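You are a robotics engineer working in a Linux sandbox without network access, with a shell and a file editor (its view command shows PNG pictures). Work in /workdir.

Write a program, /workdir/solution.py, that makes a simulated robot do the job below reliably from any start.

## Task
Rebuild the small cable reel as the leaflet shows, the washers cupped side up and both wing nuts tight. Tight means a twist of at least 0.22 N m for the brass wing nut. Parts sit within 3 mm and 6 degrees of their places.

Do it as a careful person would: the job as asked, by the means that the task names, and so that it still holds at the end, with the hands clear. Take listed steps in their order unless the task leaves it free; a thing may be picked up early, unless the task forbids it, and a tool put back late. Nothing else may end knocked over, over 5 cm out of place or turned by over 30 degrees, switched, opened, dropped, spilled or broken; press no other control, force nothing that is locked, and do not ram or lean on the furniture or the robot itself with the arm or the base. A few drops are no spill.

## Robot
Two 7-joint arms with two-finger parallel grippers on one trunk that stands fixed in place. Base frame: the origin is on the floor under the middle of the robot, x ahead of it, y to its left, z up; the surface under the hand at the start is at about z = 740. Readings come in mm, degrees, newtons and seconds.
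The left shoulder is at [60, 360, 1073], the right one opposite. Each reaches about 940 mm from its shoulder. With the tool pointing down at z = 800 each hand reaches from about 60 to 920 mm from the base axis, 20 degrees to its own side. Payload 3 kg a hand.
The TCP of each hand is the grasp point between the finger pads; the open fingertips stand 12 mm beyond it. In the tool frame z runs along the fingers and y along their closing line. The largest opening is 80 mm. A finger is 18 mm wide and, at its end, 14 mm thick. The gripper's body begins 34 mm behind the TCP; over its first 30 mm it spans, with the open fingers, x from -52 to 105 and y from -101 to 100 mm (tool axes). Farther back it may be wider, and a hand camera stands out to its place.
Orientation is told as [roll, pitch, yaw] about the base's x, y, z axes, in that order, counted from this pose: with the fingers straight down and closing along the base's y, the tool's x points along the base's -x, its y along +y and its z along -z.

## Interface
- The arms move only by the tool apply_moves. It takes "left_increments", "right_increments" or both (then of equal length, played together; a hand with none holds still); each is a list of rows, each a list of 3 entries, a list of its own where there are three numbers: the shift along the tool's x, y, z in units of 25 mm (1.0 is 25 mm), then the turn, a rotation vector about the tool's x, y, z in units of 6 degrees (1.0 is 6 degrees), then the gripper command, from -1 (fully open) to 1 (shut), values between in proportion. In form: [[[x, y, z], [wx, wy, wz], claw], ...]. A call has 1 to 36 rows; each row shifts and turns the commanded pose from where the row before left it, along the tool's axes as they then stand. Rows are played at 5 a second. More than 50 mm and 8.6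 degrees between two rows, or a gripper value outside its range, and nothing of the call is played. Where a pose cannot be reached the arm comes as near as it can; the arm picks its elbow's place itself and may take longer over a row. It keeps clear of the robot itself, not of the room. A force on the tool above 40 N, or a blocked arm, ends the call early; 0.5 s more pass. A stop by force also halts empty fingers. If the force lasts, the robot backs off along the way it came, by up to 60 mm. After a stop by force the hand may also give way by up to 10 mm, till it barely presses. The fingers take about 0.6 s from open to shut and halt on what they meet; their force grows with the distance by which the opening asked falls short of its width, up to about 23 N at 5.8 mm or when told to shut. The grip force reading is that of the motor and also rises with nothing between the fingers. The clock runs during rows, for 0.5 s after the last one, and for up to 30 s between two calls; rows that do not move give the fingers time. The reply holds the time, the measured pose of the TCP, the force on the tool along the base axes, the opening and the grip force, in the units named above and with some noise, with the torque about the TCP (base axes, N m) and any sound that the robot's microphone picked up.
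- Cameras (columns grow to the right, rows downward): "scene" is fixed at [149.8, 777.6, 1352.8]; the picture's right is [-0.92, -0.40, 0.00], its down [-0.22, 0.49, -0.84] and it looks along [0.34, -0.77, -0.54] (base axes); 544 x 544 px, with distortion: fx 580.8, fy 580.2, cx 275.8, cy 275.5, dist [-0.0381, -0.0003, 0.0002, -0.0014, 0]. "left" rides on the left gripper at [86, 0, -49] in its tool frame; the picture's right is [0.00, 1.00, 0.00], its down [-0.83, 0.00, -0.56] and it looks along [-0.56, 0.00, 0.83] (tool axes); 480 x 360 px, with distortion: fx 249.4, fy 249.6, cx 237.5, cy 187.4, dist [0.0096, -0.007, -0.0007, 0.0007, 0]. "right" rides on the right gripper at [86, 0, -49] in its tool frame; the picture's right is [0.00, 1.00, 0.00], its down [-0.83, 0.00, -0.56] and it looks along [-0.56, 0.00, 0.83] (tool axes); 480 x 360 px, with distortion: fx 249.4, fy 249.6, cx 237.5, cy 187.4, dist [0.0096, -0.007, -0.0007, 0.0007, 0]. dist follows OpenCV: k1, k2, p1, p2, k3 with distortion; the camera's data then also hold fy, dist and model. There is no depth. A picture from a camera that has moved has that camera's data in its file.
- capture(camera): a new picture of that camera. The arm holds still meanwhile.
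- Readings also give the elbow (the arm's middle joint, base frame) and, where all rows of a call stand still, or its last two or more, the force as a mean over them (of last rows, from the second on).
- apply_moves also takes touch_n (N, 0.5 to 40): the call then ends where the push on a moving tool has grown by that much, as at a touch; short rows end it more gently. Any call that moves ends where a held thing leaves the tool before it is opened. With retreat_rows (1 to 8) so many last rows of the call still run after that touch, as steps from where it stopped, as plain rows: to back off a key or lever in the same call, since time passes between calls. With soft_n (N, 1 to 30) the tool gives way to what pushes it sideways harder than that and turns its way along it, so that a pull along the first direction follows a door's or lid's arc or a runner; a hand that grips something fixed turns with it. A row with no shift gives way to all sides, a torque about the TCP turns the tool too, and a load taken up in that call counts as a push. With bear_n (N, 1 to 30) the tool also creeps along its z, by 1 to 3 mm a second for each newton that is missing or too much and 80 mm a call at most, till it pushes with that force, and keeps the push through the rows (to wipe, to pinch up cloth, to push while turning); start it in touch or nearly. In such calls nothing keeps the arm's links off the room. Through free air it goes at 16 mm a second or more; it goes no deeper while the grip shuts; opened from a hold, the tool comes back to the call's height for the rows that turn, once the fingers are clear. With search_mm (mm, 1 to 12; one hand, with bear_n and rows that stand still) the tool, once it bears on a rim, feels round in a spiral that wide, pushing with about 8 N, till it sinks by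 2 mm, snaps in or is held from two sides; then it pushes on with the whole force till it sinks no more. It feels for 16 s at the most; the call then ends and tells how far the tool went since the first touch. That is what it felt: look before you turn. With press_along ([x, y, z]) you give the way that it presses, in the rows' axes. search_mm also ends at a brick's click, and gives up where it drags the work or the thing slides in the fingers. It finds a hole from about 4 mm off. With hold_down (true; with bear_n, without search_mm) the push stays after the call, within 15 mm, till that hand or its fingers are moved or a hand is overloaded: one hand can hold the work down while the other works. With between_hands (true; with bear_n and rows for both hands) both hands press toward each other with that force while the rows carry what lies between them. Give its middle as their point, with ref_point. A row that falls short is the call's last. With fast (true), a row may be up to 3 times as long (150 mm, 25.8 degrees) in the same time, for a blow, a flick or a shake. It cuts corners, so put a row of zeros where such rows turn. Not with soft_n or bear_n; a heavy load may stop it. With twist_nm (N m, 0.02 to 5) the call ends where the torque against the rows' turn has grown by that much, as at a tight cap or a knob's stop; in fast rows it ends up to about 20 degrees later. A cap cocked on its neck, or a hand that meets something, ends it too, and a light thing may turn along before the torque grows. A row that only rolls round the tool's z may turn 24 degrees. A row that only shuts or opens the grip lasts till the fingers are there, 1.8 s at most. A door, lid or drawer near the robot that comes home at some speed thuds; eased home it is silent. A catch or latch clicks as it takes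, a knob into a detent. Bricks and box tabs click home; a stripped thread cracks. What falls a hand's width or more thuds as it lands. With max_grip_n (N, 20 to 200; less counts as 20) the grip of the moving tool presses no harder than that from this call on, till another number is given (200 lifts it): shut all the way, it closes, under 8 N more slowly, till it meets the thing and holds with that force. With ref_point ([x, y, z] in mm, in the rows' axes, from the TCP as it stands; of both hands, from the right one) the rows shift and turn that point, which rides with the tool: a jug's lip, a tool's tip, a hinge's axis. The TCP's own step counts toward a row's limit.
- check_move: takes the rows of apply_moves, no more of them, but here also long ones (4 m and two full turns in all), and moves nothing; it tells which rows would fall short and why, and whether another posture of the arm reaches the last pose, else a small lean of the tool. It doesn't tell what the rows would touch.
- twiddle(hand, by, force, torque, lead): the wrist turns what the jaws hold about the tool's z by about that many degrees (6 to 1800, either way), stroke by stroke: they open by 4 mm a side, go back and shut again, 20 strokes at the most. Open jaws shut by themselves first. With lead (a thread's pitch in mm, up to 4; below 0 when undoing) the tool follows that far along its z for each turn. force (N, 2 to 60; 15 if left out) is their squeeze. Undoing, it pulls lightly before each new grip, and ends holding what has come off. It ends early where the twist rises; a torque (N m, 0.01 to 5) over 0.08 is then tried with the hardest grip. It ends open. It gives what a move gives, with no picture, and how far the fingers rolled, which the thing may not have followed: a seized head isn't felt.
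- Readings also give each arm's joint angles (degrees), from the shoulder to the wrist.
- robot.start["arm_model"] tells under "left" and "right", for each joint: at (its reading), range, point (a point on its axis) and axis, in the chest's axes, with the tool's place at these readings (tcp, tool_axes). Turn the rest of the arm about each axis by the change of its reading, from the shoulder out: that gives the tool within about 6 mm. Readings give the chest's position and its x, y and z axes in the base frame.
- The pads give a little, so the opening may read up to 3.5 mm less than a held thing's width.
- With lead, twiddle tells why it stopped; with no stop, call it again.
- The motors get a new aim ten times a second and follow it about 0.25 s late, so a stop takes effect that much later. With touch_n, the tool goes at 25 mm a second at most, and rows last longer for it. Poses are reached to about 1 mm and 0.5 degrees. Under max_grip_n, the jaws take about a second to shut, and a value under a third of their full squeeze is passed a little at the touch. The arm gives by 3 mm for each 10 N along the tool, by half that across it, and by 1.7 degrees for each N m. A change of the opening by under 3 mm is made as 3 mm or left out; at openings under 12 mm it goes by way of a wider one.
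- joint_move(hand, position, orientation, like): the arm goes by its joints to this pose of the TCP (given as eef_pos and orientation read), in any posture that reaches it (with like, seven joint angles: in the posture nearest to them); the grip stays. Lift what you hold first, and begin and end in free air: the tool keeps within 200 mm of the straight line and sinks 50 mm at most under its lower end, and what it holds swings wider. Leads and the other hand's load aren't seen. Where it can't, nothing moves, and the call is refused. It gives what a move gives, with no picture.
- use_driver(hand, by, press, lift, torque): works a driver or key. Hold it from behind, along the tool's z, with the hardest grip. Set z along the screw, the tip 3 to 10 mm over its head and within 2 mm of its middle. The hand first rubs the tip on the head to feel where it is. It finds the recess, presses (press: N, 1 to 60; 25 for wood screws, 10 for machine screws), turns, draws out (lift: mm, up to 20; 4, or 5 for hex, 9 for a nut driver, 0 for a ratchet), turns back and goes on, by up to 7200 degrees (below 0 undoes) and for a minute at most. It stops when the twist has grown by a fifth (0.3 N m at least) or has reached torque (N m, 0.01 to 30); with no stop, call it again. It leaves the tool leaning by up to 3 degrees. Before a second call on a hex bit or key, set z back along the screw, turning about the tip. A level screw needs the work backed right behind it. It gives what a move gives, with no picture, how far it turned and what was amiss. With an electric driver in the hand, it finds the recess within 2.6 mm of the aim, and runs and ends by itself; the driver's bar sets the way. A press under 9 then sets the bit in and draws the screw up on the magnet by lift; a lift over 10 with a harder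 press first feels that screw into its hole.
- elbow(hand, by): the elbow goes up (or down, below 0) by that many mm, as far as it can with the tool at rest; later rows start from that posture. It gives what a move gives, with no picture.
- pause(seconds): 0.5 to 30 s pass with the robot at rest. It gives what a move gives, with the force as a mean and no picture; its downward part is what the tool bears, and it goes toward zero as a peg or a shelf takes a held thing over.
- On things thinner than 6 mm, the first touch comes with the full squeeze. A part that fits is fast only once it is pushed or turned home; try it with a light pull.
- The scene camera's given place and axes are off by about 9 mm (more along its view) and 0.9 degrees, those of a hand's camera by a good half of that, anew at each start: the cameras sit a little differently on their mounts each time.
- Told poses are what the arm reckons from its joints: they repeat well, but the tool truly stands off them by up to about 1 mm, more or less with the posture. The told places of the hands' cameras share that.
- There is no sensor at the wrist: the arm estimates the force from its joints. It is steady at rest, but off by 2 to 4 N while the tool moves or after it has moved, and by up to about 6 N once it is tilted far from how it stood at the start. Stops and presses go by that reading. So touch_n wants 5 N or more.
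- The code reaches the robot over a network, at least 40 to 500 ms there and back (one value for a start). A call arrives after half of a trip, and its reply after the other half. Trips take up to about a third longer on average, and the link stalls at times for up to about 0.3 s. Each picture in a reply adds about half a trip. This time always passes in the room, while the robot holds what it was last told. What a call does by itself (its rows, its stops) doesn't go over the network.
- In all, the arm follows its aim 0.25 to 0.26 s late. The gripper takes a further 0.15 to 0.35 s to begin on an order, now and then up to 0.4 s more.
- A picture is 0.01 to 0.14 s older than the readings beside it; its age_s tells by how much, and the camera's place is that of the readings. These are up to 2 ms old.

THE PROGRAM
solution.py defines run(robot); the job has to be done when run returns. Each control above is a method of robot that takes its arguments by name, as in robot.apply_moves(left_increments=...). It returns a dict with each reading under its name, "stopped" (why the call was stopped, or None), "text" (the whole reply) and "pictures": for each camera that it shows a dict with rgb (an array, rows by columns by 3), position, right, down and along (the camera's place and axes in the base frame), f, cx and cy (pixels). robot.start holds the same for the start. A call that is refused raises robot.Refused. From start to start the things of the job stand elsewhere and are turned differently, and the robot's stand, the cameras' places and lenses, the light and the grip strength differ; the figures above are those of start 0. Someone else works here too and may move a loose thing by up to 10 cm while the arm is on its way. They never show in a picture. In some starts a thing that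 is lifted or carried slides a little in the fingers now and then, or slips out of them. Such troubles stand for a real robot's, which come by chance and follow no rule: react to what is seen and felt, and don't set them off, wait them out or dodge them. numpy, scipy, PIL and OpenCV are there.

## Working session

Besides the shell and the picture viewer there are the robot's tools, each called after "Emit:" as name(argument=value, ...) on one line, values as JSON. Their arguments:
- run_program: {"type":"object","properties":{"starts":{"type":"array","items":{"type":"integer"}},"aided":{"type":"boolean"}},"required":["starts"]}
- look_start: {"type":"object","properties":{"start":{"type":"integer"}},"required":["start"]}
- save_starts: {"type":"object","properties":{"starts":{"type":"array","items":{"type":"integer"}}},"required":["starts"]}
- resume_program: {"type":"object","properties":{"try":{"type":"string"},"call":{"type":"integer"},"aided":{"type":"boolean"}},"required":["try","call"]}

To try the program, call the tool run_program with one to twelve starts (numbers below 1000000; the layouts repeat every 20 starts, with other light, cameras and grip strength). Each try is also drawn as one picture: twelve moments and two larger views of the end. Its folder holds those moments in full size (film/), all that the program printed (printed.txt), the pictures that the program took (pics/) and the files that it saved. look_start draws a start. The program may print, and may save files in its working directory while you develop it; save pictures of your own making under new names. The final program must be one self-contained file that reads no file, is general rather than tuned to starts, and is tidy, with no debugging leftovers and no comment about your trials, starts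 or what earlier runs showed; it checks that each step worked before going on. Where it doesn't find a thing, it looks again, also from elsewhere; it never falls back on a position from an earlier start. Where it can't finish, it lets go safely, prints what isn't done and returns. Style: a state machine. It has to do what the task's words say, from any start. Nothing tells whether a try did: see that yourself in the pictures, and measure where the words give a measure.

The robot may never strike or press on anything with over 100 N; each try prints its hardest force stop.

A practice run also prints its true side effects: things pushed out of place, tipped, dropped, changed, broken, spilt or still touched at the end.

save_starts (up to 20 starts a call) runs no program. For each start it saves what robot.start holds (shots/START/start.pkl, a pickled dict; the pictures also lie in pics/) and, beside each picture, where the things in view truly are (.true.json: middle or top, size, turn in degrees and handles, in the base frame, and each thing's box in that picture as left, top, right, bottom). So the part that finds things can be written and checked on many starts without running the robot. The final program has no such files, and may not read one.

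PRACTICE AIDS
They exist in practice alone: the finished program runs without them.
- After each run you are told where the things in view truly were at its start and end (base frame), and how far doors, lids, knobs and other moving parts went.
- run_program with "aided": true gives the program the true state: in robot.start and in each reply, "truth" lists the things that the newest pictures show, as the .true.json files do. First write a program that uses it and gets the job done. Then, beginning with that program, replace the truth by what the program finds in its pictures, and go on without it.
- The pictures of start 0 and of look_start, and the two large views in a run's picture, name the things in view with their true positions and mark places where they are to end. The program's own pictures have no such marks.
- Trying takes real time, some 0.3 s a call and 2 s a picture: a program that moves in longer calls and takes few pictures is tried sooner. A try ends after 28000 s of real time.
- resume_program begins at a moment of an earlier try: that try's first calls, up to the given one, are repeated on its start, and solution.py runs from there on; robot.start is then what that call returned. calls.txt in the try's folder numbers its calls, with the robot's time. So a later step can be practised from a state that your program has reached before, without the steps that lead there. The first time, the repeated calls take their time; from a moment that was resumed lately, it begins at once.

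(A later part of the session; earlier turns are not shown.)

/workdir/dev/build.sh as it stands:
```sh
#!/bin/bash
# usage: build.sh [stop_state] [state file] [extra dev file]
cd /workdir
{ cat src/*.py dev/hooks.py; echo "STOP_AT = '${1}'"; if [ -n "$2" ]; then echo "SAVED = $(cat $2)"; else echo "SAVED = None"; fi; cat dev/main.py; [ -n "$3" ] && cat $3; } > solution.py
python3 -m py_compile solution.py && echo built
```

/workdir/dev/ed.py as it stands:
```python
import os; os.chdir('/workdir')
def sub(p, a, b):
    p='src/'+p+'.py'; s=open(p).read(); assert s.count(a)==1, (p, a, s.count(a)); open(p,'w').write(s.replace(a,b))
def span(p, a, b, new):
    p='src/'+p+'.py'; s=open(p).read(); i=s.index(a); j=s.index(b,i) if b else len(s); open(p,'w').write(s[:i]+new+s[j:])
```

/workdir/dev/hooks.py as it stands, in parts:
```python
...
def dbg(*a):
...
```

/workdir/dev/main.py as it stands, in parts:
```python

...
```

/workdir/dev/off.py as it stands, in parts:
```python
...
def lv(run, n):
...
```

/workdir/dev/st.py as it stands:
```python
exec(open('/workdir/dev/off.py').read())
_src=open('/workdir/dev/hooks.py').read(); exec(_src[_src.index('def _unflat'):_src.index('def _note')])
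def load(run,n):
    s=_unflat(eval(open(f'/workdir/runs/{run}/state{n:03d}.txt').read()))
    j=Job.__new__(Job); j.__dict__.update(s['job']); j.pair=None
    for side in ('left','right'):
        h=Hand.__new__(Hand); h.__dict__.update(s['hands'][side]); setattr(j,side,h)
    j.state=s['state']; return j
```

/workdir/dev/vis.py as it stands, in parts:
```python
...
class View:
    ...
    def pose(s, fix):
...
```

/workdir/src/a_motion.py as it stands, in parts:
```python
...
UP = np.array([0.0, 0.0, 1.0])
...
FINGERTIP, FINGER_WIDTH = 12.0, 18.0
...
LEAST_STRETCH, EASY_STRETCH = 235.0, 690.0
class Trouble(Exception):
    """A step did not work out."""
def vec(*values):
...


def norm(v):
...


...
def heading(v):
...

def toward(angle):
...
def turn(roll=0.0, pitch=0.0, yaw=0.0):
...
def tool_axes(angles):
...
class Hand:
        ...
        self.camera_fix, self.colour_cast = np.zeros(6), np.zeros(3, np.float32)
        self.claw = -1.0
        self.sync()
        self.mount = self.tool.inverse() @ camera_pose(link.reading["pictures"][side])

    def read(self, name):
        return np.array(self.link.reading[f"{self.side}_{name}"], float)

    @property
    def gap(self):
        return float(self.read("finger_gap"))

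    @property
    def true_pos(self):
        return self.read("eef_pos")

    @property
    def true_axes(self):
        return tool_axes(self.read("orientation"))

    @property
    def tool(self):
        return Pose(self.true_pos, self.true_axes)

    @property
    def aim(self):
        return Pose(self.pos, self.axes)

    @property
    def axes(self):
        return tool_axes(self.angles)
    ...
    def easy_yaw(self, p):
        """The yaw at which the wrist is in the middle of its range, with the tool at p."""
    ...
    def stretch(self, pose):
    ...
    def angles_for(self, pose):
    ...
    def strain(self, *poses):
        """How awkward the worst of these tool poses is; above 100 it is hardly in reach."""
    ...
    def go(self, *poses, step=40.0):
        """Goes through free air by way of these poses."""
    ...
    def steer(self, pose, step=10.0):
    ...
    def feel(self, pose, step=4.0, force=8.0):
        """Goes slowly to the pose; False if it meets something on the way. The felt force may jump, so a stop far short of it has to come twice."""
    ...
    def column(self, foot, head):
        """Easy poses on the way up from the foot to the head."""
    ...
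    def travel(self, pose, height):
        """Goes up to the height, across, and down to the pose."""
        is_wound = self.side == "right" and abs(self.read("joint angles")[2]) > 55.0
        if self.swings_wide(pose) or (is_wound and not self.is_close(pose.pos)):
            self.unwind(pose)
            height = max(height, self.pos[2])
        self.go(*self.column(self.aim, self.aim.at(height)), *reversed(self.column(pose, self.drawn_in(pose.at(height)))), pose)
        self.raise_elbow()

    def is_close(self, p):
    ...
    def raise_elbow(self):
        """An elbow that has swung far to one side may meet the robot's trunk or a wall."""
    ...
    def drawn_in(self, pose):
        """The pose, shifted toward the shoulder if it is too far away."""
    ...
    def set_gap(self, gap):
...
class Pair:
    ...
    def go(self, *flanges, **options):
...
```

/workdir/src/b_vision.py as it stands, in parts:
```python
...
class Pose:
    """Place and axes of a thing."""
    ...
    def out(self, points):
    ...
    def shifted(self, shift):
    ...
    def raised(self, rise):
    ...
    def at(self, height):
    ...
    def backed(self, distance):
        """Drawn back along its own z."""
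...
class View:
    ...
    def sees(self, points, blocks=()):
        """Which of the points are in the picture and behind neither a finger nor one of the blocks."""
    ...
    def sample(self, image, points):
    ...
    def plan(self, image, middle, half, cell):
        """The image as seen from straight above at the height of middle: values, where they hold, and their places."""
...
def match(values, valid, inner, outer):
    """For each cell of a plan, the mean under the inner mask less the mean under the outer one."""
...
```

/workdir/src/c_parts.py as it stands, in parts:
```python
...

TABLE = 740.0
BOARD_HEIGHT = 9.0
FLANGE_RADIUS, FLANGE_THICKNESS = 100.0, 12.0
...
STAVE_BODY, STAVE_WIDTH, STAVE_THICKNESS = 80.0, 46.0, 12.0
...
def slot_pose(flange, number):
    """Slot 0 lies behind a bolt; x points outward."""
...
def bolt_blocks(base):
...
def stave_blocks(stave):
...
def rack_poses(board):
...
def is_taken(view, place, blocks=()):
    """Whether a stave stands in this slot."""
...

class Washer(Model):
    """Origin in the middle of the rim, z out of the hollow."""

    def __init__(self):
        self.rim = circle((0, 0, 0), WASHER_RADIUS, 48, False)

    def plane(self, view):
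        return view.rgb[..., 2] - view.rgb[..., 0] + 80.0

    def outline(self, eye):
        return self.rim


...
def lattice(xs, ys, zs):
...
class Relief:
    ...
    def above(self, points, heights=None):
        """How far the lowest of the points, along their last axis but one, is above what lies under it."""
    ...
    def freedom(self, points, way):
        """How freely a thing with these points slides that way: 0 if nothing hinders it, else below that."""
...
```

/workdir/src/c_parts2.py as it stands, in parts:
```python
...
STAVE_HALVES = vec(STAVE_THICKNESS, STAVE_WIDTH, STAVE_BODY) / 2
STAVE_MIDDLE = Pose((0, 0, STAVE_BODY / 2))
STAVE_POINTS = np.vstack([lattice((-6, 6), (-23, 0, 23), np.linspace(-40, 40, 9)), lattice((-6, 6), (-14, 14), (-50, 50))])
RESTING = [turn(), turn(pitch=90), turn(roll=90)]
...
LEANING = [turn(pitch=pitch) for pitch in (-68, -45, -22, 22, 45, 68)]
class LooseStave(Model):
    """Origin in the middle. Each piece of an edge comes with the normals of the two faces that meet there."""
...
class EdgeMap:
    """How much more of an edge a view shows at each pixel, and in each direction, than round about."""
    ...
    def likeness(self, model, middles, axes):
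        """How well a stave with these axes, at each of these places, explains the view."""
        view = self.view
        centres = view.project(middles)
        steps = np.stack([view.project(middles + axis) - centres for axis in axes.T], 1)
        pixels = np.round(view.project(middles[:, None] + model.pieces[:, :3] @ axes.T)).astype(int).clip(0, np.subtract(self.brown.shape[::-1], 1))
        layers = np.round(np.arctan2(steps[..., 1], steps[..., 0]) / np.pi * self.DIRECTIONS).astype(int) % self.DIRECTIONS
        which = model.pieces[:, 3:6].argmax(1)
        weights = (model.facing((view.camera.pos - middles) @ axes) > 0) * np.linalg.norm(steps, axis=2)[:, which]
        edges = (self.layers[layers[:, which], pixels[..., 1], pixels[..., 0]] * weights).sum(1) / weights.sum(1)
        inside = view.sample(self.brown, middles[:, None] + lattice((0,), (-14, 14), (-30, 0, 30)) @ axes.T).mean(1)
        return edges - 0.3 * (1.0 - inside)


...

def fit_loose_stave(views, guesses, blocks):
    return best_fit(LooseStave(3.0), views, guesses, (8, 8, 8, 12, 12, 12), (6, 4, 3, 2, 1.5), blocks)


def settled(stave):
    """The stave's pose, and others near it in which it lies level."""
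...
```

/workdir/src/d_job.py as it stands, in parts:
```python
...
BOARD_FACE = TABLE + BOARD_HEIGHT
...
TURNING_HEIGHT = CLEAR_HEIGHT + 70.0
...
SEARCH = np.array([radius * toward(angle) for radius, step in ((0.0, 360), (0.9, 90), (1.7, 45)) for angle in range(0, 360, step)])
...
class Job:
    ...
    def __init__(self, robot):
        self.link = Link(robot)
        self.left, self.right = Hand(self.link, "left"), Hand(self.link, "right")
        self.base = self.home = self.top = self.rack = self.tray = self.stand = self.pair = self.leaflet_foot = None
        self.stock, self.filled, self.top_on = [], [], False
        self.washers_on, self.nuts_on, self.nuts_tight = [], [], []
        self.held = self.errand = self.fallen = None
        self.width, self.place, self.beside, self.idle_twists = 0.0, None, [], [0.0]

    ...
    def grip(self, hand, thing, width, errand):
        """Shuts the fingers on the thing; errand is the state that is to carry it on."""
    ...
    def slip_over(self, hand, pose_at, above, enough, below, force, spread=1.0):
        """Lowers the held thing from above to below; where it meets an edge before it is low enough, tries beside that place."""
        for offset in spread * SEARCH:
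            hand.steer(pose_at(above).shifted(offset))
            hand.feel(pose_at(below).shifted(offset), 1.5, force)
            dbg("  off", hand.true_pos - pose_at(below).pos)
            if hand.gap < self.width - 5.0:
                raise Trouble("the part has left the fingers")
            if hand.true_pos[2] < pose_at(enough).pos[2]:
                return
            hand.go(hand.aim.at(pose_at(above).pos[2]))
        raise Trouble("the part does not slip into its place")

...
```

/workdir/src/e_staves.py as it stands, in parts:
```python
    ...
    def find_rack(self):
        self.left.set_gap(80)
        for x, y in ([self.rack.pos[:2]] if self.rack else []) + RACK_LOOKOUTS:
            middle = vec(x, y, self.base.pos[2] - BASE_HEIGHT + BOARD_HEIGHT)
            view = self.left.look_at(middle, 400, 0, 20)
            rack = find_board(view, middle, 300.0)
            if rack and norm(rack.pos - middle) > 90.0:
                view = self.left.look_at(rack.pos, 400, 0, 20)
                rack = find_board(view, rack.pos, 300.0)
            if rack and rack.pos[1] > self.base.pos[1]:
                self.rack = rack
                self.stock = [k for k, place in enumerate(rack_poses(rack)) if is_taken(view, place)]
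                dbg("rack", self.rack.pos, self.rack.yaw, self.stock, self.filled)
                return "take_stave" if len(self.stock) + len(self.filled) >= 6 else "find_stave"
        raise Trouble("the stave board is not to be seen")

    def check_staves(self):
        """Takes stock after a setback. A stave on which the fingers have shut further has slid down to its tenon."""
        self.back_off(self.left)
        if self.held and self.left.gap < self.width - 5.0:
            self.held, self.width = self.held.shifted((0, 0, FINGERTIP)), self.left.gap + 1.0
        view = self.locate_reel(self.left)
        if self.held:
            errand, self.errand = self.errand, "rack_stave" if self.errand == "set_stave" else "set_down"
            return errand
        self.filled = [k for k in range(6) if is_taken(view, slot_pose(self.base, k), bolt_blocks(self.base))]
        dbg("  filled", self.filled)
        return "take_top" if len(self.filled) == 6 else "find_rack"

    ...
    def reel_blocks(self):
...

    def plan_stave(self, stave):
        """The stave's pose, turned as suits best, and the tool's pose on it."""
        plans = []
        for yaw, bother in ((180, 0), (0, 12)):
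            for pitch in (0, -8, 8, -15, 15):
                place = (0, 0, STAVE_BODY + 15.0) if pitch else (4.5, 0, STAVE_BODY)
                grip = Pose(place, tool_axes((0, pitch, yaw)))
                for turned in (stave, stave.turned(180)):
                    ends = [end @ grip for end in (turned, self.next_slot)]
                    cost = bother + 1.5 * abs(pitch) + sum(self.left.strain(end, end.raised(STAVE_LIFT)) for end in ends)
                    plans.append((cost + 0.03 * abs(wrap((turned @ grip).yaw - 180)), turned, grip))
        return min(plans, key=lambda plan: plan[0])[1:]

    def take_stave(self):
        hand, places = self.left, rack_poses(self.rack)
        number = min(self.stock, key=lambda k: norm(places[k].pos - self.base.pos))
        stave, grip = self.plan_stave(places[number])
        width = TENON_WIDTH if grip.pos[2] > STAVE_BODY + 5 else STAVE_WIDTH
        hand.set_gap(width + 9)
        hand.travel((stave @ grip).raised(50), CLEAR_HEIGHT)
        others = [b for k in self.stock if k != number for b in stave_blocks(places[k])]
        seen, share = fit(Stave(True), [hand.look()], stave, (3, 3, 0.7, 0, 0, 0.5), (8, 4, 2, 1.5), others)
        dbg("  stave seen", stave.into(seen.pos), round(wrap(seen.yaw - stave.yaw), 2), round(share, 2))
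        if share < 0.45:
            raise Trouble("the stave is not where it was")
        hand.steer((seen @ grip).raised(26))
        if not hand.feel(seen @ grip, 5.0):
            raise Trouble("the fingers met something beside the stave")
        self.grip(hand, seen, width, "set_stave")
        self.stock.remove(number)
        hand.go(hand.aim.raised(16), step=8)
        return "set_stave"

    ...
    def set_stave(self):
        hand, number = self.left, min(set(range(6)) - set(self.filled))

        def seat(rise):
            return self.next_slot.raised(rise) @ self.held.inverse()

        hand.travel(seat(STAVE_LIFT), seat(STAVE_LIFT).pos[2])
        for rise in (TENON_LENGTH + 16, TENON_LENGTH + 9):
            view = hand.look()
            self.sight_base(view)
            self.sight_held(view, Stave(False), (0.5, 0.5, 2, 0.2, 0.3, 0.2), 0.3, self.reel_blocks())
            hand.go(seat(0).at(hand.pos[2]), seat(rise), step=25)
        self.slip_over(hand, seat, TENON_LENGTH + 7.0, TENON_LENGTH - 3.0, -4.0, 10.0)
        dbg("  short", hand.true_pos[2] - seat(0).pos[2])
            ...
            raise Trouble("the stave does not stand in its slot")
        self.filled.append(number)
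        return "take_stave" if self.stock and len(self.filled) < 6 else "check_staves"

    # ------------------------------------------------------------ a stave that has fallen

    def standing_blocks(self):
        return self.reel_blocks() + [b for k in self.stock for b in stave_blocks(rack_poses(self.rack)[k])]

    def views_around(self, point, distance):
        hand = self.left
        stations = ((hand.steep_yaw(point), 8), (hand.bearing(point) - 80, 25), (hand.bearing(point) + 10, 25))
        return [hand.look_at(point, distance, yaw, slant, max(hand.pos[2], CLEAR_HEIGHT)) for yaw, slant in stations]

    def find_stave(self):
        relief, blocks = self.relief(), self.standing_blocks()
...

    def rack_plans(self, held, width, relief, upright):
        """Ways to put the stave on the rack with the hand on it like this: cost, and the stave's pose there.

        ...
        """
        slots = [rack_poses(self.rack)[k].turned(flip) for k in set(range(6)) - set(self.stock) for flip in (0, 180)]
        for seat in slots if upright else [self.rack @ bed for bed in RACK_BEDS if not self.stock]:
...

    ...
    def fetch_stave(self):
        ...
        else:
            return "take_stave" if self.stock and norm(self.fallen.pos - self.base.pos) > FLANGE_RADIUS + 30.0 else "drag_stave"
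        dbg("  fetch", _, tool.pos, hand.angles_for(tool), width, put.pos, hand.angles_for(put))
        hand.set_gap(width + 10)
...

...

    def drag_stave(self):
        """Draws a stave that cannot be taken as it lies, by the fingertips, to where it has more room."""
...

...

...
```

```bash
cd /workdir && cat > /tmp/t.py <<'E'
exec(open('/workdir/dev/st.py').read())
def ring(view, place, blocks):
    around = place.out([(0, -19, 0), (0, 19, 0), (-11, -8, 0), (-11, 8, 0), (11, -8, 0), (11, 8, 0)])
    shown = view.sees(around, blocks)
    return int(shown.sum()), float(view.sample(view.brown, around[shown]).sum())
import collections
res=collections.defaultdict(list)
for run in sorted(os.listdir('runs')):
    if run[:3] not in ('052','048'): continue
    log=open(f'runs/{run}/log.txt').read().split('\n')
    last=None; state=None
    for i,l in enumerate(log):
        m=re.match(r'\s+#(\d+) capture left',l)
        if m: last=int(m.group(1))
        if l.startswith('rack [') or l.startswith('  filled'):
            nxt=next(x for x in log[i:] if x.startswith('STATE')); n=int(nxt.split()[-1])
            j=load(run,n); v=lv(run,last)
            T=[np.array(t['centre']) for t in v.reading['truth'] if t['name']=='reel stave']
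            if l.startswith('rack'):
                places=rack_poses(j.rack); occ=j.stock; bl=[b for k in occ for b in stave_blocks(places[k])]
            else:
                places=[slot_pose(j.base,k) for k in range(6)]; occ=j.filled; bl=j.reel_blocks()
            for k,p in enumerate(places):
                if k in occ: continue
                d=min([norm((t-p.pos)[:2]) for t in T if t[2]<830 and not any(norm((t-places[o].pos)[:2])<4 for o in occ)]+[200])
                r=ring(v,p,bl)
                res[(l[:4],d<50)].append((r,round(d),run[4:],last,k))
for key,val in res.items():
    print(key,len(val))
    if key[1]: print('  ',[(r[0],round(r[1],1),d) for r,d,*_ in val])
    else: print('  ',[(r[0],round(r[1],1),d,*x) for r,d,*x in val if r[1]>0.3 or r[0]<4])
E
python3 /tmp/t.py
```

```text
('  fi', False) 185
   []
('rack', False) 336
   [(6, 5.0, 50, 'start61', 220, 3), (6, 1.9, 52, 'start61', 251, 3), (6, 1.0, 52, 'start61', 309, 3), (6, 1.4, 52, 'start61', 344, 3), (6, 3.0, 55, 'start61', 373, 1), (6, 3.0, 55, 'start65', 200, 1), (6, 3.0, 55, 'start66', 173, 1), (6, 3.0, 55, 'start67', 220, 1), (6, 3.0, 56, 'start69', 181, 1), (6, 3.0, 55, 'start69', 252, 1), (6, 0.8, 59, 'start74', 62, 3), (6, 1.0, 59, 'start74', 145, 3)]
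('rack', True) 26
   [(6, 3.0, 47), (6, 4.0, 22), (6, 3.0, 46), (6, 4.0, 22), (6, 2.4, 37), (6, 2.1, 37), (6, 3.0, 47), (6, 3.0, 38), (6, 2.5, 38), (6, 2.0, 38), (6, 6.0, 13), (6, 4.0, 15), (6, 4.0, 7), (6, 3.7, 15), (6, 4.0, 7), (6, 0.0, 49), (6, 0.0, 49), (6, 0.0, 49), (6, 0.0, 49), (6, 6.0, 13), (6, 6.0, 13), (6, 6.0, 13), (6, 6.0, 13), (6, 6.0, 13), (6, 4.0, 35), (6, 2.0, 9)]
('  fi', True) 22
   [(5, 3.3, 5), (5, 4.0, 4), (5, 4.6, 5), (5, 4.7, 5), (5, 5.0, 5), (6, 6.0, 5), (6, 0.0, 46), (6, 0.6, 46), (6, 6.0, 22), (6, 0.8, 45), (6, 6.0, 22), (6, 0.5, 45), (6, 6.0, 22), (6, 4.0, 19), (6, 4.0, 19), (6, 4.0, 19), (6, 4.0, 18), (6, 4.0, 17), (6, 4.0, 17), (6, 4.5, 17), (6, 4.0, 17), (6, 4.7, 17)]
```

```bash
cd /workdir && grep -B3 TROUBLE runs/052_start70/log.txt | cut -c1-230 | head -60; grep -n "NEW" runs/052_start70/log.txt
```

```text
STATE set_stave after call 28
   #29 t63.0 apply l n15 p[767.4,-28.0,991.5] o[0.0,-15.2,-67.4] F[-0.8,-0.2,0.5] T[-0.12,0.02,-0.16] g0.0/23.4 j[19,48,13,62,0,59,-41] e[328,248,1223] 
      >> stopped in row 14 (left hand): the held thing left the tool; the commanded pose is now the measured one
TROUBLE set_stave the left hand did not get through: stopped in row 14 (left hand): the held thing left the tool; the commanded pose is now the measured one
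--
  fallen? [869.51 -47.09 761.66] 92.9 0.52 0.24
   #73 t209.6 apply l n27 p[679.1,-25.5,1067.4] o[0.3,12.5,-45.7] F[-1.8,-2.0,0.1] T[0.19,-0.33,-0.02] g79.9/0.0 j[35,58,-8,26,4,108,-15] e[322,190,1169] 
      >> left hand out of reach, approached as far as the arm can: row 4 (row 4: the arm is stretched; short by 7.0 mm and 6.0 degrees)
TROUBLE find_stave the left hand did not get through: out of reach
--
  fallen? [870.45 -46.63 746.26] 84.45 0.54 0.24
   #117 t359.2 apply l n31 p[678.2,-26.3,1068.4] o[0.1,12.3,-43.5] F[-1.7,-1.0,-0.7] T[0.16,-0.21,-0.08] g79.9/0.1 j[35,58,-7,26,3,108,-12] e[322,190,1169] 
      >> left hand out of reach, approached as far as the arm can: row 4 (row 4: the arm is stretched; short by 8.0 mm and 7.0 degrees)
TROUBLE find_stave the left hand did not get through: out of reach
--
  fallen? [869.09 -45.85 761.22] 92.73 0.55 0.25
   #161 t509.8 apply l n27 p[677.7,-26.0,1067.0] o[0.0,12.4,-45.4] F[-1.8,-1.6,-1.1] T[0.21,-0.12,-0.02] g79.9/0.1 j[35,56,-8,32,3,105,-14] e[316,191,1185] 
      >> left hand out of reach, approached as far as the arm can: row 4 (row 4: the arm is stretched; short by 8.0 mm and 7.0 degrees)
TROUBLE find_stave the left hand did not get through: out of reach
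--
  fallen? [869.23 -46.33 760.7 ] 93.33 0.52 0.24
   #205 t654.8 apply l n27 p[678.0,-26.0,1066.7] o[0.2,12.5,-44.2] F[-2.1,-1.4,0.2] T[0.13,-0.33,0.0] g79.9/0.0 j[38,59,-20,26,14,108,-15] e[322,189,1168] 
      >> left hand out of reach, approached as far as the arm can: row 4 (row 4: the arm is stretched; short by 8.0 mm and 6.0 degrees)
TROUBLE find_stave the left hand did not get through: out of reach
--
  fallen? [869.35 -46.39 760.52] 92.96 0.51 0.24
   #249 t802.2 apply l n27 p[677.6,-26.7,1068.1] o[0.5,12.4,-44.9] F[-2.6,-1.5,0.4] T[0.1,-0.4,-0.13] g79.9/0.0 j[37,56,-12,31,7,106,-15] e[316,189,1182] 
      >> left hand out of reach, approached as far as the arm can: row 4 (row 4: the arm is stretched; short by 9.0 mm and 8.0 degrees)
TROUBLE find_stave the left hand did not get through: out of reach
--
   #305 t983.1 apply l n9 p[784.0,94.0,990.3] o[-0.4,-15.1,-34.4] F[-1.8,0.2,0.8] T[0.03,-0.18,-0.19] g36.0/0.1 j[35,39,-20,80,22,50,-27] e[289,236,1270] 
      >> heard: thud
   #306 t984.4 apply l n1 p[784.0,93.6,990.0] o[-0.5,-15.1,-34.3] F[-1.8,0.2,0.6] T[-0.03,-0.21,-0.12] g0.0/22.0 j[36,39,-22,80,24,50,-27] e[288,232,1269] 
TROUBLE set_stave the left hand did not get through: injected slip
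--
   #332 t1047.1 apply l n13 p[768.5,-27.0,991.8] o[-0.3,-14.7,-67.1] F[-2.7,-0.2,-1.5] T[-0.1,-0.32,-0.1] g36.0/0.2 j[36,50,-16,60,25,63,-50] e[309,206,1217] 
      >> heard: thud
   #333 t1048.8 apply l n1 p[768.7,-27.9,990.8] o[-0.4,-14.8,-66.9] F[-1.8,-0.6,-0.9] T[-0.03,-0.16,-0.02] g0.0/22.8 j[36,50,-16,59,25,63,-50] e[310,206,1217] 
TROUBLE set_stave the left hand did not get through: injected slip
--
   #377 t1138.3 apply l n30 p[689.5,301.0,990.2] o[0.4,14.8,-28.7] F[-2.6,-2.7,0.9] T[0.29,-0.35,-0.05] g0.0/23.5 j[40,33,-41,90,14,77,-32] e[268,258,1303] 
      >> heard: thud
      >> stopped in row 9 (left hand): the held thing left the tool; the commanded pose is now the measured one
TROUBLE set_stave the left hand did not get through: stopped in row 9 (left hand): the held thing left the tool; the commanded pose is now the measured one
--
  fetch 54.59 [831.97 167.65 756.03] [  -0.63   19.69 -147.43] 46.0 [669.81 332.87 777.85] [ -0.    20.   -76.14]
   #483 t1370.3 apply l n27 p[812.1,182.9,980.1] o[-0.8,8.1,-56.1] F[-3.4,-1.8,0.1] T[0.24,-0.4,-0.08] g56.2/0.1 j[18,66,-13,26,7,94,-44] e[371,278,1127] 
      >> left hand out of reach, approached as far as the arm can: row 10 (row 10: the arm is stretched; short by 4.0 mm and 8.0 degrees)
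TROUBLE fetch_stave the left hand did not get through: out of reach
6:   NEW 4 leaflet [1043.   67.  873.] -84.0 0
20:   NEW 14 stave board [734. 324. 750.] -76.0 0
52:   NEW 34 reel stave [866. -50. 754.] 15.0 90
463:   NEW 311 reel stave [858. 184. 746.] -57.0 90
506:   NEW 338 reel stave [718.   0. 763.] -70.0 90
557:   NEW 370 reel stave [767. -28. 797.] -67.0 0
578:   NEW 382 reel stave [641. 318. 764.] -166.0 101
676:   NEW 446 reel stave [802.  18. 797.] 173.0 180
704:   NEW 462 reel stave [780.  72. 797.] -128.0 0
```

```bash
cd /workdir && cp -r src src_bak11 && cat > /tmp/e.py <<'E'
exec(open('/workdir/dev/ed.py').read())
# travel: keep within reach on the way across
sub('a_motion','''        self.go(*self.column(self.aim, self.aim.at(height)), *reversed(self.column(pose, self.drawn_in(pose.at(height)))), pose)
        self.raise_elbow()
''','''        way_up, way_down = self.column(self.aim, self.aim.at(height)), [*reversed(self.column(pose, self.drawn_in(pose.at(height)))), pose]
        self.go(*way_up, *self.detour([self.aim, *way_up][-1], way_down[0]), *way_down)
        self.raise_elbow()

    def detour(self, start, end):
        """Poses to go by where the straight way between these two would stretch the arm too far."""
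        first, last = self.angles_for(start), self.angles_for(end)
        poses = [Pose(start.pos + part * (end.pos - start.pos), tool_axes(first + part * (last - first))) for part in np.linspace(0.1, 0.9, 9)]
        most = max(EASY_STRETCH, self.stretch(start), self.stretch(end)) + 10.0
        return [self.drawn_in(pose) for pose in poses] if max(map(self.stretch, poses)) > most else []
''')
# slip_over: a part that only creeps up in the fingers is not in
sub('d_job','''        for offset in spread * SEARCH:
            hand.steer(pose_at(above).shifted(offset))''','''        low_enough = pose_at(enough).pos[2]
        for offset in spread * SEARCH:
            hand.steer(pose_at(above).shifted(offset))''')
sub('d_job','''            if hand.true_pos[2] < pose_at(enough).pos[2]:
                return
''','''            if hand.true_pos[2] < low_enough:
                return
            low_enough = min(low_enough, hand.true_pos[2] - 3.0)
''')
sub('d_job','''where it meets an edge before it is low enough, tries beside that place."""''','''where it meets an edge before it is low enough, tries beside that place.

        The thing creeps up in the fingers with each touch, so a later try has to get clearly lower than those before it.
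        """''')
sub('d_job','''        self.stock, self.filled, self.top_on = [], [], False
''','''        self.stock, self.filled, self.top_on = [], [], False
        self.covered_places, self.covered_slots, self.vain_searches = [], [], 0
''')
sub('c_parts','''class Washer(Model):''','''def is_covered(view, place, blocks):
    """Whether a stave lies or leans on this slot."""
    around = place.out([(0, -19, 0), (0, 19, 0), *lattice((-11, 11), (-8, 8), (0,))])
    return view.sample(view.brown, around[view.sees(around, blocks)]).sum() > 1.5


class Washer(Model):''')
sub('c_parts2',"weights).sum(1) / weights.sum(1)","weights).sum(1) / np.maximum(weights.sum(1), 1e-6)")
sub('c_parts2','''def fit_loose_stave(''','''def leaning_guesses(views, slot):
    """Likely poses of a stave that leans any way with its foot at this slot, the best first."""
    model, maps, guesses = LooseStave(13.0), [EdgeMap(view) for view in views], []
    feet = slot.out(lattice(range(-8, 9, 4), range(-16, 17, 4), range(0, 17, 4)))
    for angles in itertools.product(range(-44, 45, 11), range(-33, 34, 11), (-12, 0, 12)):
        axes = slot.axes @ turn(*angles)
        middles = feet + axes @ STAVE_MIDDLE.pos
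        scores = np.mean([edges.likeness(model, middles, axes) for edges in maps], 0)
        guesses.append((Pose(middles[scores.argmax()], axes), scores.max()))
    return sorted(guesses, key=lambda guess: -guess[1])[:6]


def fit_loose_stave(''')
E
python3 /tmp/e.py && cat > /tmp/t.py <<'E'
exec(open('/workdir/dev/st.py').read())
run='052_start63'
print([l for l in open(f'runs/{run}/log.txt').read().split('\n')[:400] if 'capture' in l or l.startswith('STATE')][14:60])
j=load(run,37)
for ns in ((39,41,43),(51,53,55),(57,59,61)):
    views=[lv(run,n) for n in ns]
    for k in (0,1):
        t=time.time()
        gs=leaning_guesses(views, rack_poses(j.rack)[k])
        r=sorted([(*fit_loose_stave(views,[g],j.standing_blocks()),s) for g,s in gs],key=lambda x:-x[1]-x[2])
        print(ns,k,round(time.time()-t,1),[(p.pos.round().tolist(),round(p.tilt),round(sh,2),round(float(s),2)) for p,sh,s in r[:3]])
E
python3 /tmp/t.py
```

```text
['   #24 capture left', 'STATE set_stave after call 28', 'STATE check_staves after call 30', '   #35 capture left', 'STATE find_rack after call 35', '   #37 capture left', 'STATE find_stave after call 37', '   #39 capture left', '   #41 capture left', '   #43 capture left', '   #45 capture left', '   #47 capture left', '   #49 capture left', '   #51 capture left', '   #53 capture left', '   #55 capture left', '   #57 capture left', '   #59 capture left', '   #61 capture left', 'STATE take_stave after call 61', '   #63 capture left', 'STATE set_stave after call 67', '   #69 capture left', '   #71 capture left', '   #94 capture left', 'STATE take_stave after call 94', '   #96 capture left', 'STATE set_stave after call 100', 'STATE check_staves after call 102', '   #107 capture left', 'STATE find_rack after call 107', '   #109 capture left', 'STATE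 find_stave after call 109', '   #111 capture left', '   #113 capture left', '   #115 capture left', '   #117 capture left', '   #119 capture left', '   #121 capture left', '   #123 capture left', '   #125 capture left', '   #127 capture left', '   #129 capture left', '   #131 capture left', '   #133 capture left', 'STATE fetch_stave after call 133']
(39, 41, 43) 0 1.3 [([603.0, 230.0, 801.0], 32, 0.71, 0.29), ([603.0, 230.0, 801.0], 32, 0.7, 0.25), ([603.0, 230.0, 801.0], 32, 0.71, 0.24)]
(39, 41, 43) 1 1.3 [([595.0, 291.0, 802.0], 8, 0.6, 0.28), ([595.0, 291.0, 802.0], 8, 0.62, 0.26), ([595.0, 291.0, 802.0], 8, 0.61, 0.2)]
(51, 53, 55) 0 1.2 [([603.0, 229.0, 800.0], 32, 0.64, 0.28), ([603.0, 230.0, 800.0], 31, 0.62, 0.25), ([608.0, 229.0, 798.0], 34, 0.55, 0.24)]
(51, 53, 55) 1 1.3 [([595.0, 291.0, 801.0], 8, 0.81, 0.39), ([595.0, 291.0, 801.0], 8, 0.81, 0.27), ([595.0, 291.0, 801.0], 8, 0.81, 0.22)]
(57, 59, 61) 0 1.3 [([603.0, 230.0, 801.0], 33, 0.74, 0.08), ([603.0, 231.0, 801.0], 34, 0.74, 0.06), ([603.0, 230.0, 801.0], 31, 0.72, 0.05)]
(57, 59, 61) 1 1.2 [([595.0, 265.0, 796.0], 46, 0.61, -0.0), ([591.0, 285.0, 805.0], 7, 0.58, -0.01), ([593.0, 273.0, 815.0], 14, 0.52, -0.01)]
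```

```bash
cd /workdir && cat > /tmp/e.py <<'E'
exec(open('/workdir/dev/ed.py').read())
sub('e_staves','''                self.stock = [k for k, place in enumerate(rack_poses(rack)) if is_taken(view, place)]
                dbg("rack", self.rack.pos, self.rack.yaw, self.stock, self.filled)
                return "take_stave" if len(self.stock) + len(self.filled) >= 6 else "find_stave"
        raise Trouble("the stave board is not to be seen")
''','''                break
        else:
            raise Trouble("the stave board is not to be seen")
        self.stock = [k for k, place in enumerate(rack_poses(rack)) if is_taken(view, place)]
        self.covered_places = [k for k, place in enumerate(rack_poses(rack)) if k not in self.stock and is_covered(view, place, self.rack_blocks())]
        dbg("rack", self.rack.pos, self.rack.yaw, self.stock, self.filled, self.covered_places, self.covered_slots)
        if len(self.stock) + len(self.filled) < 6:
            return "find_stave"
        self.covered_slots = []
        return "take_stave"
''')
sub('e_staves','''        dbg("  filled", self.filled)
''','''        self.covered_slots = [k for k in range(6) if k not in self.filled and is_covered(view, slot_pose(self.base, k), self.reel_blocks())]
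        dbg("  filled", self.filled)
''')
span('e_staves','''    @property
    def next_slot(self):''','''    def plan_stave(''','''    @property
    def open_slots(self):
        return [k for k in range(6) if k not in self.filled + self.covered_slots]

    @property
    def next_slot(self):
        return slot_pose(self.base, self.open_slots[0])

    def reel_blocks(self):
        return bolt_blocks(self.base) + [b for k in self.filled for b in stave_blocks(slot_pose(self.base, k))]

    def rack_blocks(self, but=None):
        return [b for k in self.stock if k != but for b in stave_blocks(rack_poses(self.rack)[k])]

''')
sub('e_staves','''        others = [b for k in self.stock if k != number for b in stave_blocks(places[k])]
''','')
sub('e_staves','(8, 4, 2, 1.5), others)','(8, 4, 2, 1.5), self.rack_blocks(but=number))')
sub('e_staves','''        hand, number = self.left, min(set(range(6)) - set(self.filled))
''','''        hand = self.left
''')
sub('e_staves','TENON_LENGTH - 3.0, -4.0, 10.0)','TENON_LENGTH - 3.0, -4.0, 10.0, 2.0)')
sub('e_staves','''        self.filled.append(number)
        return "take_stave" if self.stock and len(self.filled) < 6 else "check_staves"
''','''        self.filled.append(self.open_slots[0])
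        return "take_stave" if self.stock and self.open_slots else "check_staves"
''')
sub('e_staves','''    def standing_blocks(self):
        return self.reel_blocks() + [b for k in self.stock for b in stave_blocks(rack_poses(self.rack)[k])]

''','')
span('e_staves','''    def find_stave(self):''','''    def rack_plans(''','''    def stave_sightings(self, blocks):
        """Poses in which a loose stave may show, each with its likeness. After a vain search the hand looks from elsewhere."""
        relief = self.relief()
        covered = [slot_pose(self.base, k) for k in self.covered_slots] + [rack_poses(self.rack)[k] for k in self.covered_places]
        for part in (0.5, 1.3, -0.3):
            x, y, _ = self.base.pos + part * (self.rack.pos - self.base.pos)
            middle = vec(np.clip(x + (0, -110, 110)[self.vain_searches % 3], 380, 780), y, BOARD_FACE)
            views = self.views_around(middle, 420)
            searches = [partial(stave_guesses, views, relief, middle, 290.0, postures, blocks) for postures in (RESTING, LEANING)]
            searches[1:1] = [partial(leaning_guesses, views, slot) for slot in covered if norm(slot.pos - middle) < 260.0]
            for search in searches:
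                fits = [(*fit_loose_stave(views, [guess], blocks), score) for guess, score in search()]
                yield from sorted(((stave, share + score) for stave, share, score in fits), key=lambda sighting: -sighting[1])[:2]

    def find_stave(self):
        blocks, mistaken = self.reel_blocks() + self.rack_blocks(), []
        for stave, likeness in self.stave_sightings(blocks):
            dbg("  fallen?", stave.pos, stave.tilt, likeness)
            if likeness < max(0.6, 0.72 - 0.04 * self.vain_searches) or any(norm(stave.pos - pos) < 3.0 for pos in mistaken):
                continue
            self.fallen, share = fit_loose_stave(self.views_around(stave.pos, 250), settled(stave), blocks)
            dbg("  fallen", self.fallen.pos, self.fallen.tilt, share)
            if share > 0.55:
                distances = {k: norm((rack_poses(self.rack)[k].pos - self.fallen.pos)[:2]) for k in self.covered_places}
                self.covered_places = [k for k in distances if distances[k] > min(60.0, *distances.values())]
                self.vain_searches = 0
                return "fetch_stave"
            mistaken.append(stave.pos)
        if self.stock and self.open_slots:
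            return "take_stave"
        self.vain_searches += 1
        raise Trouble("a stave is missing")

''')
sub('e_staves',"for k in set(range(6)) - set(self.stock) for flip in (0, 180)]","for k in range(6) if k not in self.stock + self.covered_places for flip in (0, 180)]")
sub('e_staves','''            return "take_stave" if self.stock and norm(self.fallen.pos - self.base.pos) > FLANGE_RADIUS + 30.0 else "drag_stave"
''','''            can_wait = self.stock and self.open_slots and norm(self.fallen.pos - self.base.pos) > FLANGE_RADIUS + 30.0
            return "take_stave" if can_wait else "drag_stave"
''')
span('e_staves','''    def drag_stave(self):''',None,'''    def drag_ways(self, relief):
        """The ten ways to draw the fallen stave that promise most: their worth, and the way."""
        points, ways = self.fallen.out(STAVE_POINTS), []
        grips = [Pose(self.fallen.pos + 11 * UP, tool_axes((0, 0, heading(self.fallen.axes[:, 2]) + flip))) for flip in (0, 180)]
        for way in (length * toward(angle) for length in (35.0, 70.0, 110.0) for angle in range(0, 360, 15)):
            end, fall = self.fallen.pos + way, relief.above(points + way)
            room = max(relief.room(grip.shifted(way - fall * UP), STAVE_WIDTH, STAVE_WIDTH + 10) for grip in grips)
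            bother = 0.01 * norm(way) + 0.01 * norm((end - self.rack.pos)[:2]) + max(0.0, NEAR_EDGE + 60.0 - end[0])
            ways.append((3 * relief.freedom(points + UP, way) + min(2.0, room) - bother, way))
        return sorted(ways, key=lambda way: -way[0])[:10]

    def drag_plans(self):
        """Ways to draw the fallen stave for which the hand has room: cost, the tool's pose on it, and the way."""
        hand, relief = self.left, self.relief()
        ways, upper_face = self.drag_ways(relief), (STAVE_HALVES / np.maximum(np.abs(self.fallen.axes[2]), 1e-3)).min()
        for place, lean, yaw in itertools.product((0, -25, 25), (0, -20, 20, -35, 35), range(-120, 121, 20)):
            spot = self.fallen.out((0, 0, place)) + (upper_face + FINGER_WIDTH / 2 * toward(abs(lean))[1]) * UP
            tool = Pose(spot, tool_axes((0, lean, hand.easy_yaw(spot) + yaw))).backed(FINGERTIP)
            for worth, way in ways:
                room = min(relief.room(tool.shifted(part * way), 0.0) for part in (0, 0.25, 0.5, 0.75, 1))
                if room > 0.0:
                    yield 0.1 * hand.strain(tool, tool.shifted(way)) + 0.04 * abs(lean) + 0.06 * abs(place) - min(5.0, room) - worth, tool, way

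    def drag_stave(self):
        """Draws a stave that cannot be taken as it lies, by the fingertips, to where it has more room."""
        hand = self.left
        _, tool, way = min(self.drag_plans(), key=lambda plan: plan[0], default=(0, None, None))
        if tool is None:
            raise Trouble("the hand has no room to move the stave")
        dbg("  drag", _, way, tool.pos, hand.angles_for(tool), self.relief().room(tool, 0.0))
        hand.set_gap(0)
        hand.travel(tool.raised(20), TURNING_HEIGHT)
        hand.feel(tool.raised(-10), 3.0, 6.0)
        if hand.true_pos[2] > tool.pos[2] + 8.0:
            raise Trouble("the hand met something above the stave")
        hand.go(Pose(hand.true_pos - 3.0 * UP, tool.axes))
        hand.feel(hand.tool.shifted(way), 5.0, 15.0)
        return "check_staves"
''')
sub('c_parts','TABLE = 740.0\n','TABLE, NEAR_EDGE = 740.0, 280.0\n')
E
python3 /tmp/e.py && grep -n "standing_blocks" src/*.py; grep -nE "^STATE|^  drag|^  fallen \[|NEW|fetch " runs/052_start71/log.txt | cut -c1-150 | head -70
```

```text
1:STATE find_top after call 0
4:   NEW 2 brass wing nut [ 397. -250.  757.] -20.0 90
13:STATE find_base after call 9
23:STATE find_rack after call 17
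31:STATE take_stave after call 21
39:STATE set_stave after call 27
57:   NEW 37 reel stave [531.  52. 797.] -64.0 0
59:STATE take_stave after call 37
67:STATE set_stave after call 43
85:   NEW 53 reel stave [564. 100. 797.] 176.0 0
87:STATE take_stave after call 53
95:STATE set_stave after call 59
100:STATE check_staves after call 61
106:   NEW 66 reel stave [543. 298. 812.] -43.0 0
109:STATE find_rack after call 66
114:STATE find_stave after call 68
128:  fallen [543.16 296.9  811.82] 0.33 0.87 0.37
129:STATE fetch_stave after call 80
131:  fetch -7.73 [543.   297.05 848.82] [ -0.    -0.33 -42.7 ] 46.0 [540.84 306.75 838.41] [ 0.    0.   -2.34]
138:STATE rack_stave after call 86
144:STATE check_staves after call 88
152:STATE find_rack after call 93
157:STATE take_stave after call 95
165:STATE set_stave after call 101
183:   NEW 111 reel stave [539. 151. 797.] -124.0 0
185:STATE take_stave after call 111
193:STATE set_stave after call 117
198:STATE check_staves after call 119
204:   NEW 124 reel stave [434. 119. 763.] -16.0 90
207:STATE find_rack after call 124
212:STATE find_stave after call 126
228:  fallen [434.11 118.29 763.62] 89.91 0.72 -0.82
229:STATE fetch_stave after call 139
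230:STATE drag_stave after call 139
231:  drag [ 28.47 106.25   0.  ] [434.11 118.29 781.62] -55.03
239:STATE check_staves after call 144
245:   NEW 149 bolted reel flange [513. 120. 803.] 113.0 0
246:   NEW 149 reel stave [441. 138. 763.] -21.0 90
247:   NEW 149 reel stave [570. 113. 797.] 173.0 0
248:   NEW 149 reel stave [548. 166. 797.] -127.0 0
249:   NEW 149 reel stave [535.  67. 797.] -67.0 0
252:STATE find_rack after call 149
257:STATE find_stave after call 151
273:  fallen [441.84 137.82 763.94] 89.74 0.71 -0.45
274:STATE fetch_stave after call 164
275:STATE drag_stave after call 164
276:  drag [ 28.47 106.25   0.  ] [441.84 137.82 781.94] -54.71
284:STATE check_staves after call 169
290:   NEW 174 reel stave [445. 144. 763.] -23.0 90
291:   NEW 174 reel stave [553. 170. 797.] -129.0 0
294:STATE find_rack after call 174
299:STATE find_stave after call 176
315:  fallen [445.67 143.71 763.39] 89.49 0.71 -1.19
316:STATE fetch_stave after call 189
317:STATE drag_stave after call 189
318:  drag [-77.78  77.78   0.  ] [445.67 143.71 781.39] -55.26
326:STATE check_staves after call 194
334:STATE find_rack after call 199
339:STATE find_stave after call 201
353:  fallen [447.17 143.66 763.18] 90.07 0.68 -0.91
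354:STATE fetch_stave after call 213
355:STATE drag_stave after call 213
356:  drag [ 28.47 106.25   0.  ] [447.17 143.66 781.18] -55.48
364:STATE check_staves after call 218
372:STATE find_rack after call 223
377:STATE find_stave after call 225
393:  fallen [449.02 146.36 763.51] 90.0 0.69 -0.35
394:STATE fetch_stave after call 238
395:STATE drag_stave after call 238
396:  drag [ 28.47 106.25   0.  ] [449.02 146.36 781.51] -55.14
```

```bash
cd /workdir && sed -i 's/j=Job.__new__(Job); j.__dict__.update/j=Job.__new__(Job); j.covered_places, j.covered_slots, j.vain_searches = [], [], 0; j.__dict__.update/' dev/st.py && cat > /tmp/t.py <<'E'
exec(open('/workdir/dev/st.py').read())
for f in sorted(glob.glob('runs/0[45]*/state*.txt')):
    s=open(f).read(60)
    if "'drag_stave'" not in s: continue
    run=f.split('/')[1]; n=int(f[-7:-4])
    if run=='052_start71' and n>170: continue
    try: j=load(run,n)
    except Exception as e: print(run,n,e); continue
    if not hasattr(j,'leaflet_foot'): continue
    t=time.time(); P=sorted(j.drag_plans(),key=lambda p:p[0])
    print(run,n,j.fallen.pos.round(),round(j.fallen.tilt),'base',j.base.pos.round()[:2],len(P),round(time.time()-t,1),[(round(c,1),tool.pos.round(),j.left.angles_for(tool).round(),w.round()[:2]) for c,tool,w in P[:1]])
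E
python3 /tmp/t.py
```

```text
052_start61 165 [688.  81. 745.] 90 base [568.  23.] 64 0.8 [(np.float64(33.5), array([676., 102., 763.]), array([   0.,    0., -128.]), array([-55.,  95.]))]
052_start65 46 [334.  56. 745.] 89 base [428. -27.] 627 0.9 [(np.float64(6.5), array([334.,  56., 763.]), array([  0.,   0., -93.]), array([ 9., 34.]))]
052_start69 129 [475. 151. 745.] 90 base [428.  16.] 92 0.9 [(np.float64(3.5), array([451., 157., 763.]), array([   0.,    0., -112.]), array([ 95., -55.]))]
052_start71 139 [434. 118. 764.] 90 base [506. 102.] 312 0.9 [(np.float64(-2.9), array([431., 121., 784.]), array([  0., -20., -38.]), array([ 28., 106.]))]
052_start71 164 [442. 138. 764.] 90 base [513. 118.] 270 0.9 [(np.float64(-3.1), array([438., 140., 784.]), array([  0., -20., -35.]), array([ 28., 106.]))]
052_start74 223 [693.  98. 746.] 90 base [618.  -8.] 28 0.8 [(np.float64(57.6), array([693.,  98., 764.]), array([   0.,    0., -108.]), array([34., -9.]))]
052_start74 247 [725.  90. 747.] 90 base [618.  -8.] 28 0.8 [(np.float64(49.7), array([707., 108., 765.]), array([   0.,    0., -126.]), array([30., 17.]))]
052_start74 271 [747. 104. 747.] 91 base [618.  -8.] 70 0.8 [(np.float64(50.6), array([743., 101., 767.]), array([   0.,   20., -145.]), array([ 30., -18.]))]
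```

```bash
cd /workdir && dev/build.sh take_top runs/052_start71/state139.txt
```

```text
built
```

Emit:
resume_program(try="052_start71", call=139, aided=true)

```text
start 71: the program ran to its end; ended at 779 s after 249 calls; force stops 0; side effects: none; picture: runs/053_start71/film.png
truly, at the start (base frame, mm): bolted reel flange middle [506.0, 104.0, 803.0], turned 116.0 degrees; reel stave middle [426.0, 449.0, 801.0], turned -2.0 degrees; reel stave middle [424.0, 381.0, 801.0], turned -2.0 degrees; reel stave middle [421.0, 313.0, 801.0], turned -2.0 degrees; reel stave middle [546.0, 444.0, 801.0], turned -2.0 degrees; reel stave middle [543.0, 376.0, 801.0], turned -2.0 degrees; reel stave middle [541.0, 308.0, 801.0], turned -2.0 degrees; loose reel flange middle [547.0, -195.0, 790.0], turned -91.0 degrees; cupped washer middle [392.0, -110.0, 761.0], turned -91.0 degrees; cupped washer middle [391.0, -162.0, 761.0], turned -91.0 degrees; brass wing nut middle [468.0, -285.0, 757.0], turned 73.0 degrees; stave board middle [483.0, 379.0, 750.0], turned -92.0 degrees; flange board middle [502.0, -194.0, 762.0], turned -91.0 degrees; leaflet middle [804.0, 115.0, 873.0], turned -97.0 degrees
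truly, at the end (base frame, mm): bolted reel flange middle [480.0, 104.0, 803.0], turned 84.0 degrees; reel stave middle [432.0, 138.0, 797.0], turned -36.0 degrees; reel stave middle [427.0, 80.0, 797.0], turned -155.0 degrees; reel stave middle [527.0, 71.0, 797.0], turned 144.0 degrees; reel stave middle [485.0, 162.0, 797.0], turned -96.0 degrees; reel stave middle [533.0, 128.0, 797.0], turned -156.0 degrees; reel stave middle [474.0, 47.0, 797.0], turned -96.0 degrees; loose reel flange middle [547.0, -195.0, 790.0], turned -91.0 degrees; cupped washer middle [392.0, -110.0, 761.0], turned -91.0 degrees; cupped washer middle [391.0, -162.0, 761.0], turned -91.0 degrees; brass wing nut middle [468.0, -285.0, 757.0], turned 73.0 degrees; brass wing nut middle [397.0, -250.0, 757.0], turned -20.0 degrees; flange board middle [502.0, -194.0, 762.0], turned -91.0 degrees; leaflet middle [804.0, 115.0, 873.0], turned -97.0 degrees; stave board middle [484.0, 379.0, 750.0], turned -92.0 degrees
END take_top
```

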